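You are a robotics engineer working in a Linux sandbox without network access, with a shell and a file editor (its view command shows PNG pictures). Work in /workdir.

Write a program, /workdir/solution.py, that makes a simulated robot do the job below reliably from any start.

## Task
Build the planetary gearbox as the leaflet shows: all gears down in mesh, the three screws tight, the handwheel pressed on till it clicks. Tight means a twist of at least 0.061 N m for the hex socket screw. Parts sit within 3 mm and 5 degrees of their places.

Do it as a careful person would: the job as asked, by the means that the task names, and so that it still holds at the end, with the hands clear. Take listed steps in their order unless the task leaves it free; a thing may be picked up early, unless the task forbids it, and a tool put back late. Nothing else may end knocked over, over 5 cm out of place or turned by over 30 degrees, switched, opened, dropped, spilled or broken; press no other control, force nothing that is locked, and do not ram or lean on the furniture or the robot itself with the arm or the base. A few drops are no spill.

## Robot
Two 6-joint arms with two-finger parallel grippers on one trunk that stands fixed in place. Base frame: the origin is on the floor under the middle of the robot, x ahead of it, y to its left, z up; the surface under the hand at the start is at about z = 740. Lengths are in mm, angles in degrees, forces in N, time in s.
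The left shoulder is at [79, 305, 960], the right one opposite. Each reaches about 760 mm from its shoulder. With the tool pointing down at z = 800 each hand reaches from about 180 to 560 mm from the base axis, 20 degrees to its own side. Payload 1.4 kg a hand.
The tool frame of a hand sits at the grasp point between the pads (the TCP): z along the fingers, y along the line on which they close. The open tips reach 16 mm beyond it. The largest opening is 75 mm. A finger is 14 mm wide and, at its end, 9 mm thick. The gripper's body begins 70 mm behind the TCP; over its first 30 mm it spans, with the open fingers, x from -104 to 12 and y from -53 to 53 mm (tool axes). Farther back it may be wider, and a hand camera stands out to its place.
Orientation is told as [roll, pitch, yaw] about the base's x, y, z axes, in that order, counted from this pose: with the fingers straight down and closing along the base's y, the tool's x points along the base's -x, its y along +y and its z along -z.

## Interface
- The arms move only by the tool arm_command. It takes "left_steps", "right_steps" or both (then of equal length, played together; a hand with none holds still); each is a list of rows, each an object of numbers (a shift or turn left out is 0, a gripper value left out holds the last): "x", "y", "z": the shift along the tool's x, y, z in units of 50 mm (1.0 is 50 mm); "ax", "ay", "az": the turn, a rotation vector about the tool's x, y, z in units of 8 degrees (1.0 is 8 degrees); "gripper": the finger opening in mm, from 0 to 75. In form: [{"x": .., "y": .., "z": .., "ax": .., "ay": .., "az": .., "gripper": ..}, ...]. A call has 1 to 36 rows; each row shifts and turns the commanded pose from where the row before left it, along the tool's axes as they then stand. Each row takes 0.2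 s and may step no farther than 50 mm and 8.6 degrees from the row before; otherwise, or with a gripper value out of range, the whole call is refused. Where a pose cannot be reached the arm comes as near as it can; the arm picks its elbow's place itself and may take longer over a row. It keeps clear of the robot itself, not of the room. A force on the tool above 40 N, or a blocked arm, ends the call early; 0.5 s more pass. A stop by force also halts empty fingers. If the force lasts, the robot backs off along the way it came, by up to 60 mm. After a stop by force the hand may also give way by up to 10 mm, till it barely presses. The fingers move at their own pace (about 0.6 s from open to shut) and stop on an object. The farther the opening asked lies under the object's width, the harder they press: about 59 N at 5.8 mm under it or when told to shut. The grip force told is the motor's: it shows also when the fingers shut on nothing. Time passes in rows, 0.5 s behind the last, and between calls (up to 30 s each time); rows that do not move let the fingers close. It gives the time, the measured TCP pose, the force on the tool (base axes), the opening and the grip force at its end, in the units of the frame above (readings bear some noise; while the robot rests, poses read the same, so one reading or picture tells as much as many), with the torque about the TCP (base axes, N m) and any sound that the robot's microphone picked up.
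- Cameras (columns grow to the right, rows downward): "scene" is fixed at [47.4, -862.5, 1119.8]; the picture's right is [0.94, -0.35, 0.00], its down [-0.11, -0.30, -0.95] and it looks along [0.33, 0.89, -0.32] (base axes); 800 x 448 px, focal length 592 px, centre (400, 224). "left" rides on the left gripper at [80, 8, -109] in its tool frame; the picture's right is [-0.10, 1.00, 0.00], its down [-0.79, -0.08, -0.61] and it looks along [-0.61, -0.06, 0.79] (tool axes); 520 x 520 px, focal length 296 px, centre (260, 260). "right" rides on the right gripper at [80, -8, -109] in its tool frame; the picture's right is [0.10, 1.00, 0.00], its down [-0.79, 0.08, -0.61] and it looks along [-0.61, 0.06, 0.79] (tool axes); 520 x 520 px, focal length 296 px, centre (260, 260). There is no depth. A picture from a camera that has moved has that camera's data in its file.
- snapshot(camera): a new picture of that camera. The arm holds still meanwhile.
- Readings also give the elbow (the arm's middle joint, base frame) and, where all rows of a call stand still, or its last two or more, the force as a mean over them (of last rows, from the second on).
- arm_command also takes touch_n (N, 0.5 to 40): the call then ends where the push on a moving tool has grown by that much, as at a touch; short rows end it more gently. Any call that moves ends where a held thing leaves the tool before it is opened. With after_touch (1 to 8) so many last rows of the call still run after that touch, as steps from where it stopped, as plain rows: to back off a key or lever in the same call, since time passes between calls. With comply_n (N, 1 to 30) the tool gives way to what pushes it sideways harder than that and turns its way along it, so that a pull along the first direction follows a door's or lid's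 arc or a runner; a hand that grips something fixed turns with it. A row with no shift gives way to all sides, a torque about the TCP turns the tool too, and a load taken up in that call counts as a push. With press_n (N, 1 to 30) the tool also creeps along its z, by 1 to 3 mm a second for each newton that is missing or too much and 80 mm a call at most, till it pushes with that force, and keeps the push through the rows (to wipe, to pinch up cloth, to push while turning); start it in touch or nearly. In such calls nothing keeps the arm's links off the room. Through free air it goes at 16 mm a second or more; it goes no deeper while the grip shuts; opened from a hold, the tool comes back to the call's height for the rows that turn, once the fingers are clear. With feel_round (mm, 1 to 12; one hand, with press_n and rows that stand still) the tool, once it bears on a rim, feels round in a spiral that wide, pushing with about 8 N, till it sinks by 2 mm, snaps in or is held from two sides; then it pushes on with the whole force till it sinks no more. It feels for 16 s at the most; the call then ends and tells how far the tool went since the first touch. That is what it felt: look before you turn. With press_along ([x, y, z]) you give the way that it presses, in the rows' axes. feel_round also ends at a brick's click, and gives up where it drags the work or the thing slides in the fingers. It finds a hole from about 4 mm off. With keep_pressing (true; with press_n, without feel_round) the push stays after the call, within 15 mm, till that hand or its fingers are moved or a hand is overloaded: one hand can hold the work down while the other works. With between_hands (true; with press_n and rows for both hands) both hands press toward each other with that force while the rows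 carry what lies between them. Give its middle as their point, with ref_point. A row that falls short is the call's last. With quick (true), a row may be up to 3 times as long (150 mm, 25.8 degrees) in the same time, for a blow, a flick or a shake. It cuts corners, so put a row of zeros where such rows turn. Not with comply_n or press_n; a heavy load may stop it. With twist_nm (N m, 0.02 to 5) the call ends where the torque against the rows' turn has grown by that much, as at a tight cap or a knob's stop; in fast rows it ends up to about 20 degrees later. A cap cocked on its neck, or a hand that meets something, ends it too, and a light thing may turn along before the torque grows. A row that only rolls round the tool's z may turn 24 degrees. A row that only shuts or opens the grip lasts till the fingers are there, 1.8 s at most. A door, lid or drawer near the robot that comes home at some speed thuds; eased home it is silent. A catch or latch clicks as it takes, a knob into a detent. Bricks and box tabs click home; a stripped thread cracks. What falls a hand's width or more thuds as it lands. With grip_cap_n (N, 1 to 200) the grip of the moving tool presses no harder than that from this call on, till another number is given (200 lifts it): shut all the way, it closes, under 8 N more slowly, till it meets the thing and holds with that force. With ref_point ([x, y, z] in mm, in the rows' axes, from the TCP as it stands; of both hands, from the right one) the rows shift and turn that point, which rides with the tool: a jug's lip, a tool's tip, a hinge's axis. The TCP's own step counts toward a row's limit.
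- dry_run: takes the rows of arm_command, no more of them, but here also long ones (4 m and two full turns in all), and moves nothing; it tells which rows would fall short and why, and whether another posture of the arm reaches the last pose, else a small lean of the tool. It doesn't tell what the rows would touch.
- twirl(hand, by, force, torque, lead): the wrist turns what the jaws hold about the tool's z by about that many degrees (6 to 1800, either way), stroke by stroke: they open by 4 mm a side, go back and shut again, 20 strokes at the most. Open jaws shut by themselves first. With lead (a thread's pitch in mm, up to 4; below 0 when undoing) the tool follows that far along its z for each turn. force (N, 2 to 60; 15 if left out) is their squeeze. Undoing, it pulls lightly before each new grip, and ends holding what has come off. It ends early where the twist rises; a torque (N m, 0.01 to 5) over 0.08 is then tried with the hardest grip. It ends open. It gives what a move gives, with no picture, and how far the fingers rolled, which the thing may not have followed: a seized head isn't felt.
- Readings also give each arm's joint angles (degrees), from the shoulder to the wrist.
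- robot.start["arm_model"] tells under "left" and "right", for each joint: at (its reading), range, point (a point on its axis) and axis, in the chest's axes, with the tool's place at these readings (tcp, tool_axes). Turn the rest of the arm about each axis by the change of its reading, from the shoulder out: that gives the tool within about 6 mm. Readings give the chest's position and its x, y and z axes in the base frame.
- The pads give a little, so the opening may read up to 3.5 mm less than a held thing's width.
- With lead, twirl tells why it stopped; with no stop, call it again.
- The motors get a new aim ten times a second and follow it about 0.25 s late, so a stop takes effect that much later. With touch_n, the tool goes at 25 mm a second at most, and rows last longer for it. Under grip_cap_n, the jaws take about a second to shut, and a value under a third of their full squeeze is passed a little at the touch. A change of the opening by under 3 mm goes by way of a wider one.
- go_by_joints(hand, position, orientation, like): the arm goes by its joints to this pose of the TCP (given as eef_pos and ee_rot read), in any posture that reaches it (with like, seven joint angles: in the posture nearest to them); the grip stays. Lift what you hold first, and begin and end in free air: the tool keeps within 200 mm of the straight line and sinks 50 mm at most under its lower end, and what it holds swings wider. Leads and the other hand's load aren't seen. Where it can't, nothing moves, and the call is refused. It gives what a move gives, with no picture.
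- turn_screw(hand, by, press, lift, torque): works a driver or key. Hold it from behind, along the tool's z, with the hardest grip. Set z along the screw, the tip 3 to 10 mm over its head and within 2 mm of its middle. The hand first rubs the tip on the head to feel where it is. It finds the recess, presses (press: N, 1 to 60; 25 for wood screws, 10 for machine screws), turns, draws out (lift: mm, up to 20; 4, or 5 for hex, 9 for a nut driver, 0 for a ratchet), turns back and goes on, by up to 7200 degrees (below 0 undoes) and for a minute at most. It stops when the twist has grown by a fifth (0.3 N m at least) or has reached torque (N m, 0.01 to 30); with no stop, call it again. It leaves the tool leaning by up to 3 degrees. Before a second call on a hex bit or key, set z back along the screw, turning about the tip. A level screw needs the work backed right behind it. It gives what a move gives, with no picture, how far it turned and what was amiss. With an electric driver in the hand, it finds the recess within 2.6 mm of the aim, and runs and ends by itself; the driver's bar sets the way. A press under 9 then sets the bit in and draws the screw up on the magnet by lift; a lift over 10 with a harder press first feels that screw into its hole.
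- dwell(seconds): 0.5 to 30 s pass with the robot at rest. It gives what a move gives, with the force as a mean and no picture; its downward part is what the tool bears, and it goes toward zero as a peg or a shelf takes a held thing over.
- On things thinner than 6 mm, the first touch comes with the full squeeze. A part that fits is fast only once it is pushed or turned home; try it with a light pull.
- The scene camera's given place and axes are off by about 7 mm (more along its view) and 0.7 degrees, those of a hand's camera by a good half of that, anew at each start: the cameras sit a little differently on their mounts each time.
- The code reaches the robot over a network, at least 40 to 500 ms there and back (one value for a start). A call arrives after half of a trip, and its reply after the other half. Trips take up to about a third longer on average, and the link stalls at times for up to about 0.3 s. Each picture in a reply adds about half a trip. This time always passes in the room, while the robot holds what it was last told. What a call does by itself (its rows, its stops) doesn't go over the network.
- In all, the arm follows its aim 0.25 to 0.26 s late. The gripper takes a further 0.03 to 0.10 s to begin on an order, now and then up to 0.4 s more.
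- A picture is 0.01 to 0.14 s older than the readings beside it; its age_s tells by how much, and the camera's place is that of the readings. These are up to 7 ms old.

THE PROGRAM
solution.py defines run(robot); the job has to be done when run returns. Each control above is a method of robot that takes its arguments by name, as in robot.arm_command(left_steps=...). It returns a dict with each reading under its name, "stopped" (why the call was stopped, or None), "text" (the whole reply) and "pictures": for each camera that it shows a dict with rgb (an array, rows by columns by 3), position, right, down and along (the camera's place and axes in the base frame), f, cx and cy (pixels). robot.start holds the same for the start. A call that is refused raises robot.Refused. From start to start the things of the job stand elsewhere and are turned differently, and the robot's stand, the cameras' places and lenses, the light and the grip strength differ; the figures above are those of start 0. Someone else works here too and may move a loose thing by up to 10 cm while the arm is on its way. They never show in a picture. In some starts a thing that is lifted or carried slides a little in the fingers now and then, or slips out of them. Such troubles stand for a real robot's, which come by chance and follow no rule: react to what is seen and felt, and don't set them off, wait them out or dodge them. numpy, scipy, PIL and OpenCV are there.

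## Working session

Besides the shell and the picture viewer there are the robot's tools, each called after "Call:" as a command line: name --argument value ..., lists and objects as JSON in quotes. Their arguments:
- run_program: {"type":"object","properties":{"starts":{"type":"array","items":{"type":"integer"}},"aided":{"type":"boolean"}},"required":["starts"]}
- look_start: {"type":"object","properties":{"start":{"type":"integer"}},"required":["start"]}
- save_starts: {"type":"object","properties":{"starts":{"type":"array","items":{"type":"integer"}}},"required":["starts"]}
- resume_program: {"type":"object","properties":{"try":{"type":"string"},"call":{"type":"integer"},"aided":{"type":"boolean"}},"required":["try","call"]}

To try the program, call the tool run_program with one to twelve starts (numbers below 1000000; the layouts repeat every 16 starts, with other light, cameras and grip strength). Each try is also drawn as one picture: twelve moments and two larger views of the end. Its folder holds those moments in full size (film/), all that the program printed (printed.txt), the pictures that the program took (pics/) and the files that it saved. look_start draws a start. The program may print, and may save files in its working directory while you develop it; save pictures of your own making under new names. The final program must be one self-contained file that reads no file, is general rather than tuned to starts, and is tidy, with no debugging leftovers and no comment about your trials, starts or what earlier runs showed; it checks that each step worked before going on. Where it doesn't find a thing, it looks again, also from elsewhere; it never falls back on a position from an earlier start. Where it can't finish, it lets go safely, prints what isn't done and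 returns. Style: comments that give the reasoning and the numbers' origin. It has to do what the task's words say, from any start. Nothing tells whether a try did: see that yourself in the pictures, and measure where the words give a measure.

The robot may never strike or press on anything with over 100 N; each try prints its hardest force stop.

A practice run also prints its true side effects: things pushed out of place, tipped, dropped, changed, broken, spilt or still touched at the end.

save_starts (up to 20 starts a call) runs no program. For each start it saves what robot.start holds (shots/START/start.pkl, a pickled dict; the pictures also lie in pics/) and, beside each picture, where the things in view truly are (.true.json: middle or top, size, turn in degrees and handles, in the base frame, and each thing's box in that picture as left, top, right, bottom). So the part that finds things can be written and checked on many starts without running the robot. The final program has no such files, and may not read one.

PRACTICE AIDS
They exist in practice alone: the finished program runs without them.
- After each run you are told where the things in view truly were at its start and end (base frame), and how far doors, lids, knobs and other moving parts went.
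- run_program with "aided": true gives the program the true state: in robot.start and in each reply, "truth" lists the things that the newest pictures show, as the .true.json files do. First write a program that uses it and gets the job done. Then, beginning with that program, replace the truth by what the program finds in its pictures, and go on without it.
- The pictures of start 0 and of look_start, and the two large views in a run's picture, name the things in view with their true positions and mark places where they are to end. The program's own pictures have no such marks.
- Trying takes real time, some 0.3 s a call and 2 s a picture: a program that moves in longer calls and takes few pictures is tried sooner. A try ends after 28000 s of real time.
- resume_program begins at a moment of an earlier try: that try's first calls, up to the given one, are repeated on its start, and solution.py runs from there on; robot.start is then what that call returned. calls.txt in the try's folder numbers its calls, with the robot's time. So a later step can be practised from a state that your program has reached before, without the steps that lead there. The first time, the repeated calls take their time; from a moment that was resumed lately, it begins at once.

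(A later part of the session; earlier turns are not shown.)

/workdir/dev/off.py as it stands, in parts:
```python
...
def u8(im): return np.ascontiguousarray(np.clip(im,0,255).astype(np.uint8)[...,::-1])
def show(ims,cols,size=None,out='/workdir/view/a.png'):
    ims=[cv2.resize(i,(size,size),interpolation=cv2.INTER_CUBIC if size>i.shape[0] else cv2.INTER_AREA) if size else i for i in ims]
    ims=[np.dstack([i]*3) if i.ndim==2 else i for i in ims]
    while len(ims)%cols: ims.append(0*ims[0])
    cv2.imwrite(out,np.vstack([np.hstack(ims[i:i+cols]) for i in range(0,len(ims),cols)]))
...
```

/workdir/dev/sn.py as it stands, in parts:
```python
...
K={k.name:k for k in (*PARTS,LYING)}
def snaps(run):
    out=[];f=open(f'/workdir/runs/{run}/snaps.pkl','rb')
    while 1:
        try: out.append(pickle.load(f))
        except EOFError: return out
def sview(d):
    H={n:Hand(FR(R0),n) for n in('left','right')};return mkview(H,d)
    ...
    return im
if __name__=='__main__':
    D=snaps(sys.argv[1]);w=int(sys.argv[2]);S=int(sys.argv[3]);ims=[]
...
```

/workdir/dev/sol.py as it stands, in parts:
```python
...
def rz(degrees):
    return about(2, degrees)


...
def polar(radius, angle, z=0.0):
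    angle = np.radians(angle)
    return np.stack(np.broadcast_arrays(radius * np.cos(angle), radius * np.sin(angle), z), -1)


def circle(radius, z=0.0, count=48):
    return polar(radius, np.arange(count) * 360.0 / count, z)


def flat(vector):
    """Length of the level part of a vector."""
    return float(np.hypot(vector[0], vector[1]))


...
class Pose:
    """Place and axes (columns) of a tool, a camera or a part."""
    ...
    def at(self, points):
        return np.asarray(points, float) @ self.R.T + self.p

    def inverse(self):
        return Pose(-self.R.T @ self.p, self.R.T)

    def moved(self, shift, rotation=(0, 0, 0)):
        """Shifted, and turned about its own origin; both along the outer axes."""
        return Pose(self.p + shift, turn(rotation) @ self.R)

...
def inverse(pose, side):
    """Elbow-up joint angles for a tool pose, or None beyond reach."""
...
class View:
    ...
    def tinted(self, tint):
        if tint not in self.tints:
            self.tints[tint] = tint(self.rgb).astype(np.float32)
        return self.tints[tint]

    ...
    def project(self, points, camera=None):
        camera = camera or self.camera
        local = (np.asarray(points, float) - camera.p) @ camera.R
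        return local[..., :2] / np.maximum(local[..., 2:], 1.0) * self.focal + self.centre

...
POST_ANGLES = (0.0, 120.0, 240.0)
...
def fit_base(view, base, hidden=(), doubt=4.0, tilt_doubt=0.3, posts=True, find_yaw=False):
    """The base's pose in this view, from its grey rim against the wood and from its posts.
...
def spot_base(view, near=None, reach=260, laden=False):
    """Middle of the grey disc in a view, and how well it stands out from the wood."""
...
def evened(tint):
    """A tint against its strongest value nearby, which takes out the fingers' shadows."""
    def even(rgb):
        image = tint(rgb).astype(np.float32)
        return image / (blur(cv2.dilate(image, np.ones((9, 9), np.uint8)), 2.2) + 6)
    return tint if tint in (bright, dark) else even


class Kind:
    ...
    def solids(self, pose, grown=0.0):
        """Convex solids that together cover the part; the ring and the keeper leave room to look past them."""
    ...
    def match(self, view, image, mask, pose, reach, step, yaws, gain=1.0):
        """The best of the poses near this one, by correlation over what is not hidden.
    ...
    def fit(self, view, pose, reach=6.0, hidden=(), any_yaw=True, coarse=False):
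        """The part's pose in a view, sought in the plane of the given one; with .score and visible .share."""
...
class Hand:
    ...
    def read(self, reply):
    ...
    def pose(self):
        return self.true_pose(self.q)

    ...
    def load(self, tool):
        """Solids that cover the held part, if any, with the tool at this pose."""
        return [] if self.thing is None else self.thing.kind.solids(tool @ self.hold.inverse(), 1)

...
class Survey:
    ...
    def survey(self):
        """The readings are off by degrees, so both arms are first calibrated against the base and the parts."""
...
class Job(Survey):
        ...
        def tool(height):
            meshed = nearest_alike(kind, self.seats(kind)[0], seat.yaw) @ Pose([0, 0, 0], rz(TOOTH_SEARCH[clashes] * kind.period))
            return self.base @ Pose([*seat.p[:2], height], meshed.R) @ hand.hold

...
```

View /workdir/view/a.png

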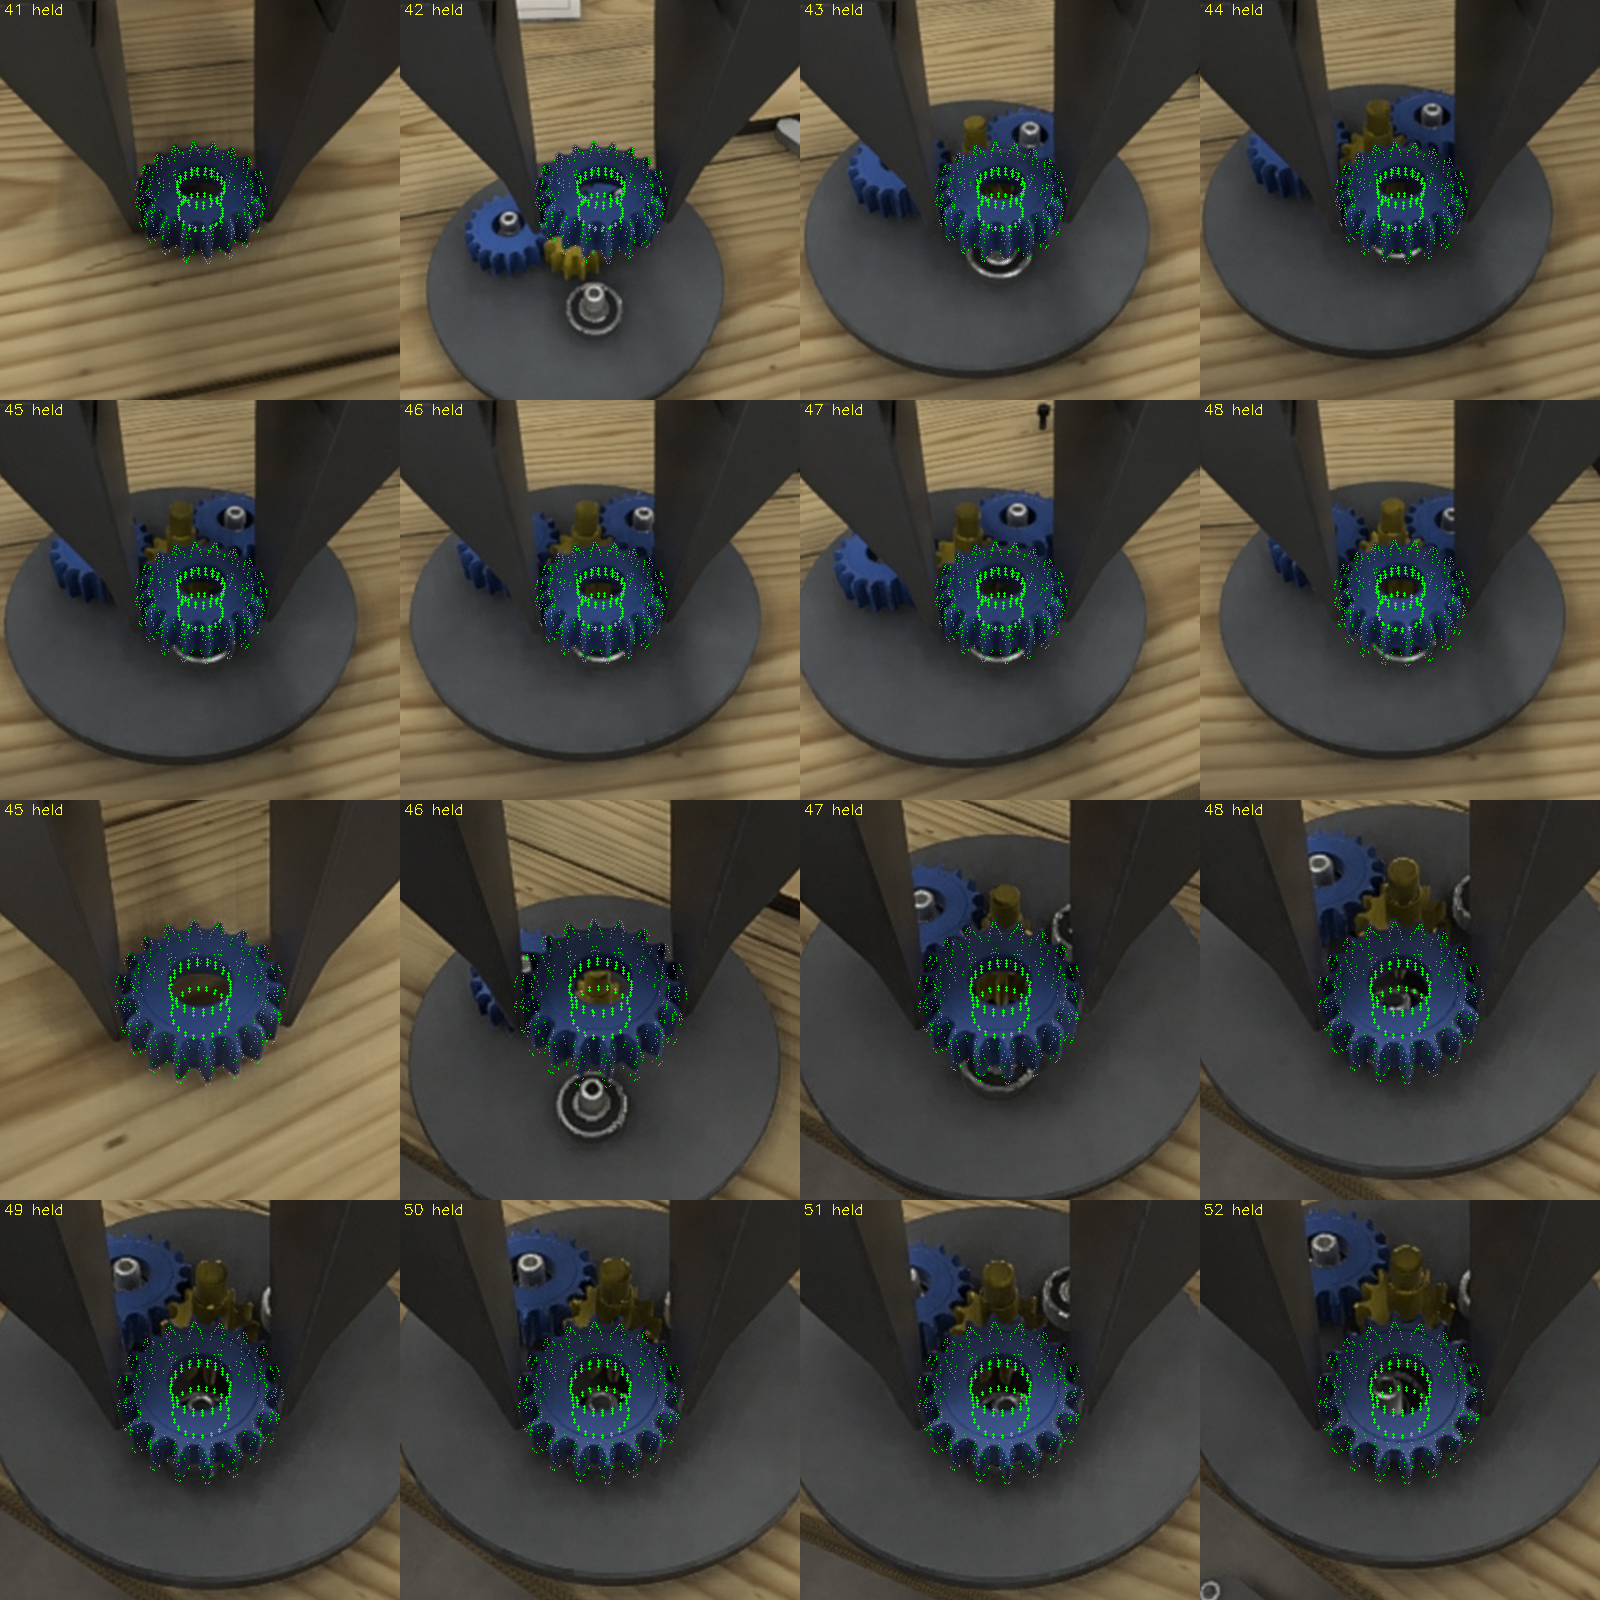

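```bash
cd /workdir/dev; cat > t49.py <<'E'
from sn import *
import sol,re
sol.note=lambda *a:0
def depth(v,k,pose,tilts=(0,)):
    sight=pose.at([0,0,k.middle])-v.camera.p;sight/=-sight[2]
    image,mask=v.tinted(evened(k.tint)),v.free.astype(np.float32)
    p0=k.fit(v,pose,1.5,(),False);out=[]
    for t in tilts:
        S=[];Z=np.arange(-6,6.1,2)
        for z in Z:
            q=p0.moved(sight*z);q=q.moved(q.at([0,0,k.middle])-q.moved([0,0,0],v.tool.R[:,1]*t).at([0,0,k.middle]),v.tool.R[:,1]*t)
            S.append(k.match(v,image,mask,q,1.5,k.fine,[0.0],p0.gain).score)
        i=int(np.clip(np.argmax(S),1,len(S)-2));a,b,c=S[i-1:i+2]
        out.append((max(S),Z[i]+2*np.clip(0.5*(a-c)/min(a-2*b+c,-1e-9),-1,1),t))
    return max(out)
if __name__=='__main__':
    run=sys.argv[1];D=snaps(run);txt=open(f'/workdir/runs/{run}/log.txt').read()
    for seg in txt.split('\n== ')[1:]:
        if not any(seg.startswith(n) for n in sys.argv[2:]): continue
        idx=[int(i) for i in re.findall(r'# (\d+) held',seg)]
        H=re.findall(r'@ (?:on|rocked) \[\S+ \S+ (\S+)',seg);o=[]
        for i in idx[:4]+idx[4:][-1:]:
            d=D[i];v=sview(d);k=K[d['kind']];pose=Pose(*d['pose']);s,z,t=depth(v,k,pose,(-6,-3,0,3,6))
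            zt=(v.tool.inverse()@pose).p[2]
            o.append(f'#{i} {zt:.1f}{z:+.1f} t{t} {s:.2f}')
        print(' '.join(seg.split('\n')[0].split()[i] for i in (0,-9,-8,-7) ) if 0 else re.sub(r'\[.*\]','',seg.split('\n')[0])[:26],'|',' | '.join(o),'end',H[-1:] ,'FAIL' if '!!' in seg else '',flush=True)
E
(python3 t49.py 027_start122 planet > /tmp/a1; python3 t49.py 027_start114 planet >> /tmp/a1) & (python3 t49.py 027_start118 planet > /tmp/a2;  python3 t49.py 027_start121 planet >> /tmp/a2); wait; cat /tmp/a1 /tmp/a2
```

```text
planet  direct left 0 0.07 | #27 16.3+3.5 t0 0.91 | #28 16.3+2.3 t-3 0.90 | #29 16.3+2.3 t0 0.92 | #30 16.3+1.3 t0 0.91 | #31 16.3+0.5 t0 0.91 end ['11.9'] 
planet  direct left 0 0.00 | #35 16.5+2.3 t0 0.91 | #36 16.5+1.3 t0 0.89 | #37 16.5+3.1 t0 0.91 end ['10.9'] 
planet  direct left 7 0.00 | #41 17.0+4.7 t0 0.89 | #42 17.0+3.5 t3 0.90 | #43 17.0+0.1 t0 0.77 | #44 17.0+3.4 t0 0.82 | #52 21.2-0.6 t-3 0.90 end ['24.6'] FAIL
planet  direct left 0 0.00 | #55 16.4+1.2 t0 0.92 | #56 16.4+2.4 t0 0.89 | #57 16.4-1.9 t3 0.80 | #58 16.4+2.8 t-3 0.87 | #66 16.4-0.4 t0 0.91 end ['24.9'] FAIL
planet  direct left 0 0.00 |  end [] FAIL
planet  direct left 0 0.00 | #70 16.6+1.1 t0 0.92 | #71 16.6+4.7 t0 0.81 | #72 22.9-2.7 t3 0.81 | #73 22.3+2.1 t-3 0.88 | #81 21.9+0.3 t-3 0.93 end ['25.4'] FAIL
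planet  direct left 0 0.00 | #84 16.3+1.7 t0 0.92 | #85 16.3+2.5 t0 0.89 | #86 16.3-1.2 t3 0.79 | #87 16.3+2.5 t-3 0.87 | #92 16.3+1.5 t-3 0.84 end ['12.4'] 
planet  relay left 14 0.00 | #28 17.9+6.0 t0 0.92 | #29 17.9+6.0 t-6 0.87 end [] 
planet  direct right 0 0.0 | #32 16.5+1.6 t-3 0.93 | #33 16.5+1.0 t-3 0.90 | #34 16.5+1.2 t0 0.92 | #35 16.5+0.8 t-3 0.93 end ['10.9'] 
planet  relay left 0 0.00  | #39 17.4+5.2 t-3 0.92 | #40 17.4-0.7 t0 0.90 end [] 
planet  direct right 0 0.0 | #43 16.8+1.0 t-3 0.93 | #44 16.8-1.4 t0 0.91 | #45 16.8+0.3 t0 0.92 end ['9.1'] 
planet  relay left 7 0.00  | #49 16.9+6.0 t0 0.88 | #50 16.9+4.9 t-6 0.85 end [] 
planet  direct right 0 0.0 | #53 16.7+1.3 t-3 0.93 | #54 16.7-0.6 t0 0.90 | #55 16.7+1.5 t0 0.91 end ['9.5'] 
planet  direct right 0 0.0 | #25 17.3+4.0 t-3 0.92 | #26 17.3-1.8 t0 0.89 | #27 17.3+2.8 t0 0.90 end ['11.8'] 
planet  direct left 0 0.00 | #31 16.3+3.2 t0 0.91 | #32 16.3+3.8 t-3 0.86 | #33 16.3-0.8 t3 0.84 | #34 16.3+2.1 t0 0.88 | #42 16.3-0.6 t0 0.93 end ['25.3'] FAIL
planet  direct left 0 0.00 | #45 16.1+1.5 t0 0.93 | #46 16.1+4.4 t0 0.86 | #47 21.3-0.4 t3 0.85 | #48 21.0+2.4 t-6 0.93 | #56 20.0-3.1 t-6 0.94 end ['20.3'] FAIL
planet  direct left 0 0.00 | #59 16.5+1.7 t0 0.93 | #60 16.5+1.9 t-3 0.89 | #61 16.5+0.6 t3 0.87 | #62 16.5+1.6 t0 0.89 | #67 16.5+2.4 t-3 0.91 end ['12.8'] 
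planet  direct left 14 0.0 | #71 17.6+6.0 t-3 0.89 | #72 15.7+6.0 t-3 0.84 | #73 25.0+2.5 t-3 0.88 | #74 23.1+4.3 t-3 0.81 end ['10.8'] 
planet  relay left 14 0.00 | #34 17.7+6.0 t-3 0.92 | #35 17.6+6.0 t-3 0.88 end [] 
planet  direct right 0 0.3 | #38 18.3+4.3 t0 0.94 | #39 18.3+0.4 t0 0.90 | #40 18.3+4.7 t0 0.91 | #41 18.3-3.7 t3 0.86 | #49 18.3+0.4 t0 0.91 end ['24.7'] FAIL
planet  direct right 0 0.0 | #52 16.5+3.5 t-3 0.93 | #53 16.5-0.9 t3 0.90 | #54 23.1+1.4 t0 0.91 end ['9.9'] 
planet  relay left 0 0.00  | #58 16.2+4.2 t-3 0.92 | #59 16.2-0.7 t0 0.91 end [] 
planet  direct right 0 0.0 | #62 18.4-0.0 t0 0.93 | #63 18.4+0.7 t-3 0.90 | #64 18.4+0.3 t0 0.87 | #65 18.4+0.6 t0 0.89 | #73 22.4-2.0 t-3 0.94 end ['23.7'] FAIL
planet  direct right 0 0.0 | #76 16.6+3.2 t-3 0.93 | #77 16.6-0.5 t0 0.87 | #78 16.6+0.1 t0 0.87 end ['10.9'] 
planet  relay left 14 0.00 | #82 17.8+6.0 t0 0.92 | #83 17.8+5.1 t-6 0.89 end [] 
planet  direct right 0 0.0 | #86 18.4-0.4 t0 0.92 | #87 18.4-1.8 t-3 0.89 | #88 18.4-0.0 t0 0.87 | #89 18.4+1.0 t-3 0.90 | #90 18.4+1.0 t-3 0.90 end ['12.7'] 
```

```bash
cd /workdir/dev; cat > t50.py <<'E'
from sn import *
import sol
sol.note=lambda *a:0
run=sys.argv[1];D=snaps(run);ims=[]
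st=pickle.load(open(f'/workdir/runs/{run}/survey.pkl','rb'))['state'];b0=Pose(*st['base'])
for i in map(int,sys.argv[2:]):
    d=D[i];v=sview(d);k=K[d['kind']];pose=Pose(*d['pose'])
    pl,sc=spot_base(v,b0.p,60,True)
    b=fit_base(v,Pose(pl,b0.R),k.solids(pose,1),12,find_yaw=False)
    b=fit_base(v,b,k.solids(pose,1),3)
    loc=b.inverse()@pose;post=min((polar(30,a) for a in POST_ANGLES),key=lambda p:flat(p-loc.p))
    print(i,b.p,b.yaw,b.posts_seen,'rel',rz(b.yaw-v.tool.yaw-180)@(loc.p-post))
    c=v.project(pose.at([0,0,0]));S,w=800,170
    M=np.array([[-S/w,0,S/2+c[0]*S/w],[0,-S/w,S/2+c[1]*S/w]]);im=cv2.warpAffine(u8(255*(np.clip(v.rgb,0,255)/255)**0.6),M,(S,S),flags=cv2.INTER_CUBIC)
    def dots(P,col):
        for x,y in v.project(P)@M[:,:2].T+M[:,2]: cv2.circle(im,(int(round(x)),int(round(y))),1,col,-1)
    for a in POST_ANGLES:
        p=polar(30,a)
        dots(b.at(p+circle(11,17.7,32)),(0,0,255));dots(b.at(p+circle(11,10.7,32)),(0,255,255));dots(b.at(p+circle(3.4,28,16)),(255,0,255))
    dots(b.at(circle(4,48.7,16)),(255,255,0));dots(b.at(circle(65.1,10,120)),(255,255,0));dots(pose.at(circle(7,14,24)),(0,255,0));dots(pose.at(circle(19.6,2.5,18)),(0,255,0));dots(pose.at(circle(19.6,11.5,18)),(0,255,0))
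    ims.append(im)
show(ims,2)
E
python3 t50.py 027_start122 42 43 45 57
```

```text
42 [339.17  -6.61 739.13] 60.06877027957713 1 rel [ 1.29 -1.33 71.13]
43 [338.6   -7.   739.42] 59.694897370283776 1 rel [ 1.55 -0.65 32.18]
45 [338.84  -5.63 738.52] 59.713885520625446 1 rel [ 0.18  0.28 25.71]
57 [337.67  -7.04 739.52] 59.939684452656046 0 rel [ 0.56  0.18 33.08]
```

View /workdir/view/a.png

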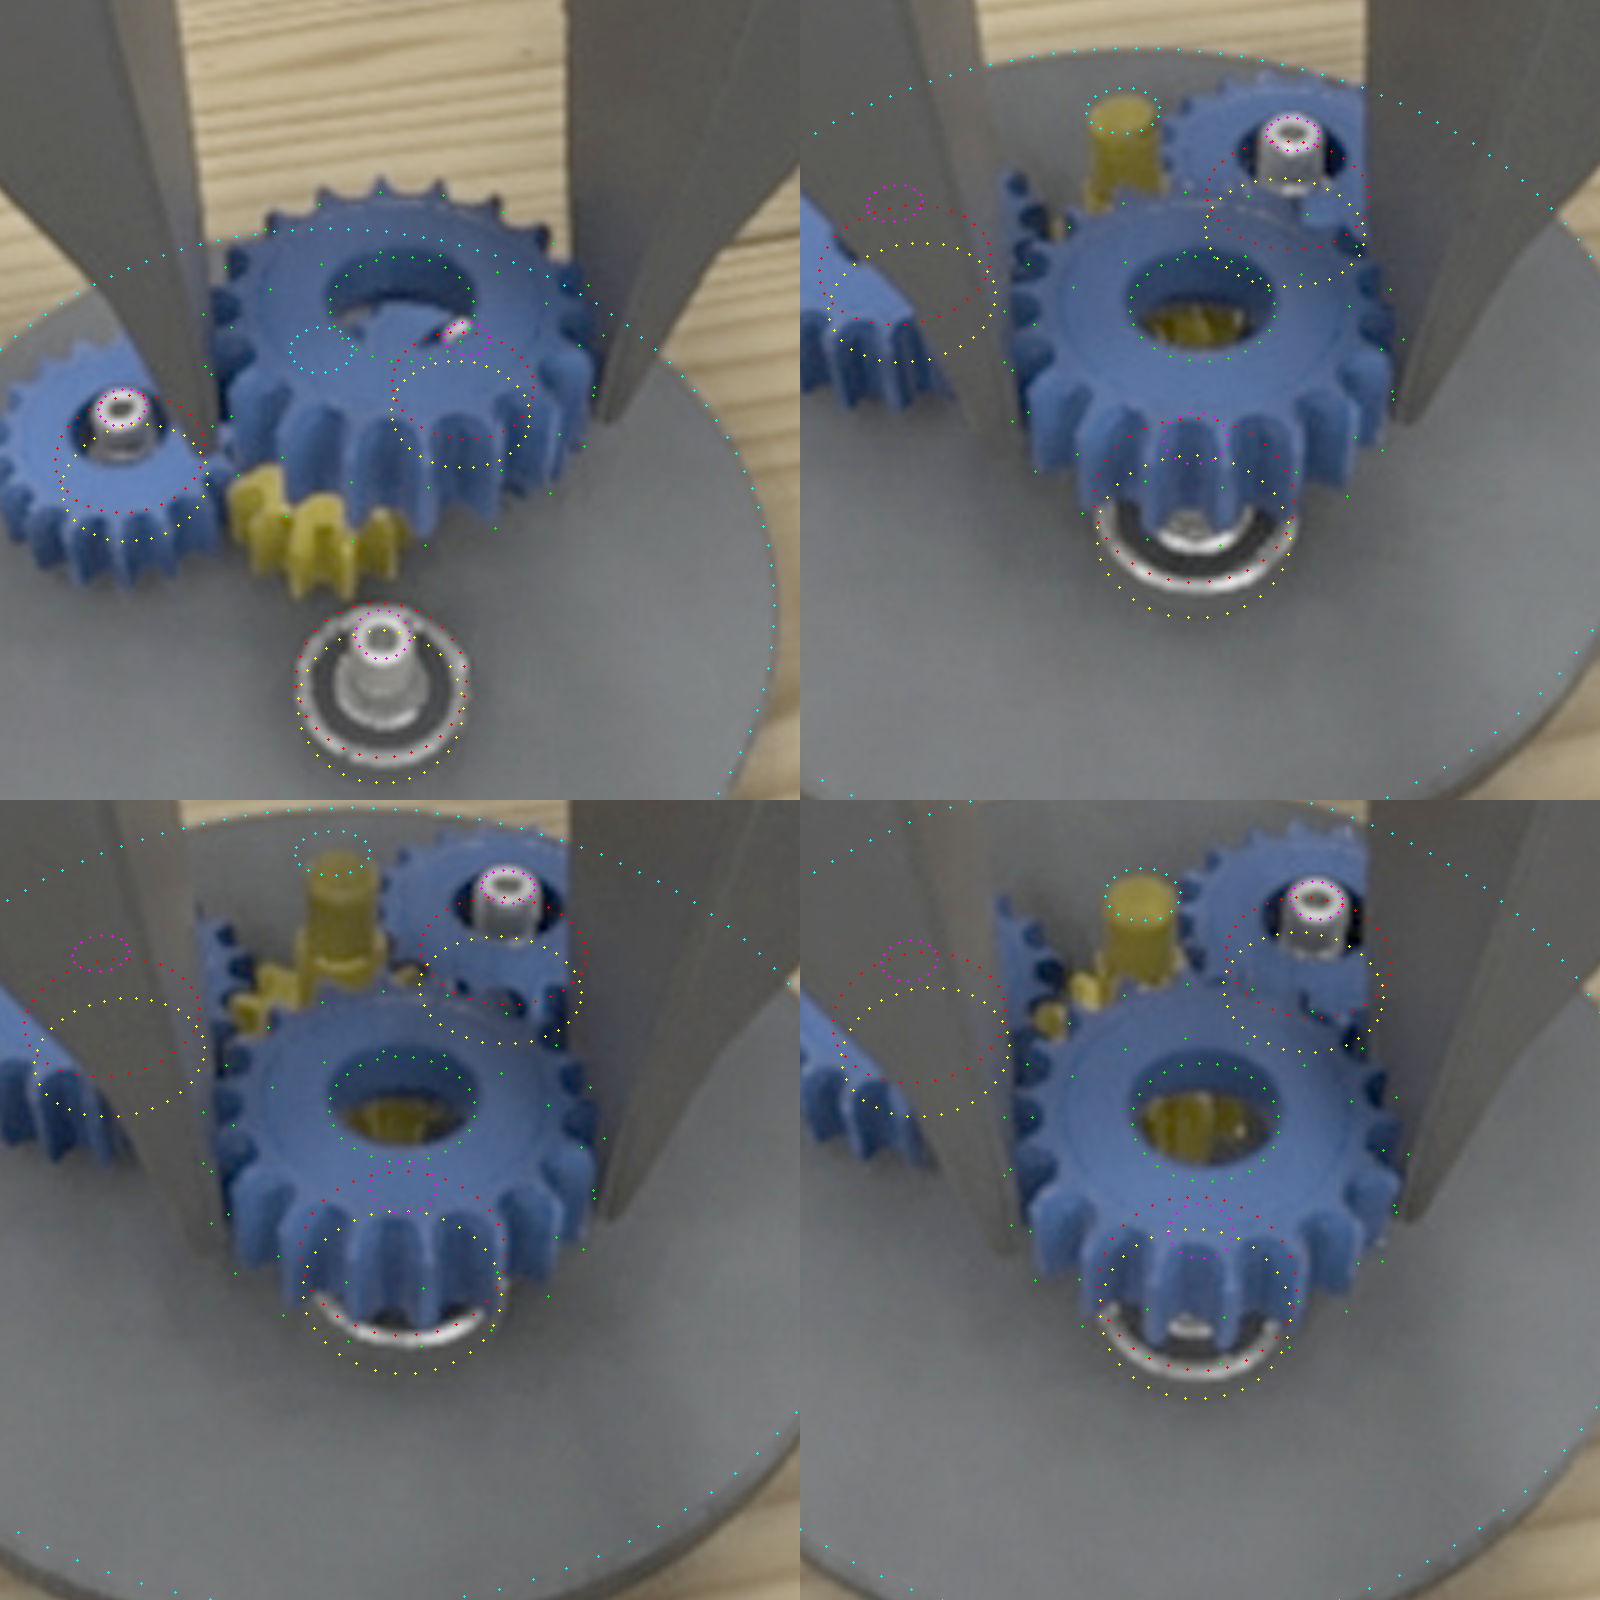

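```bash
cd /workdir; wc -l src/*.py
```

```text
   162 src/10_head.py
   344 src/20_view.py
   338 src/30_parts.py
   242 src/40_hand.py
   124 src/50_room.py
   159 src/55_grasp.py
   245 src/60_job.py
   560 src/65_work.py
  2174 total
```

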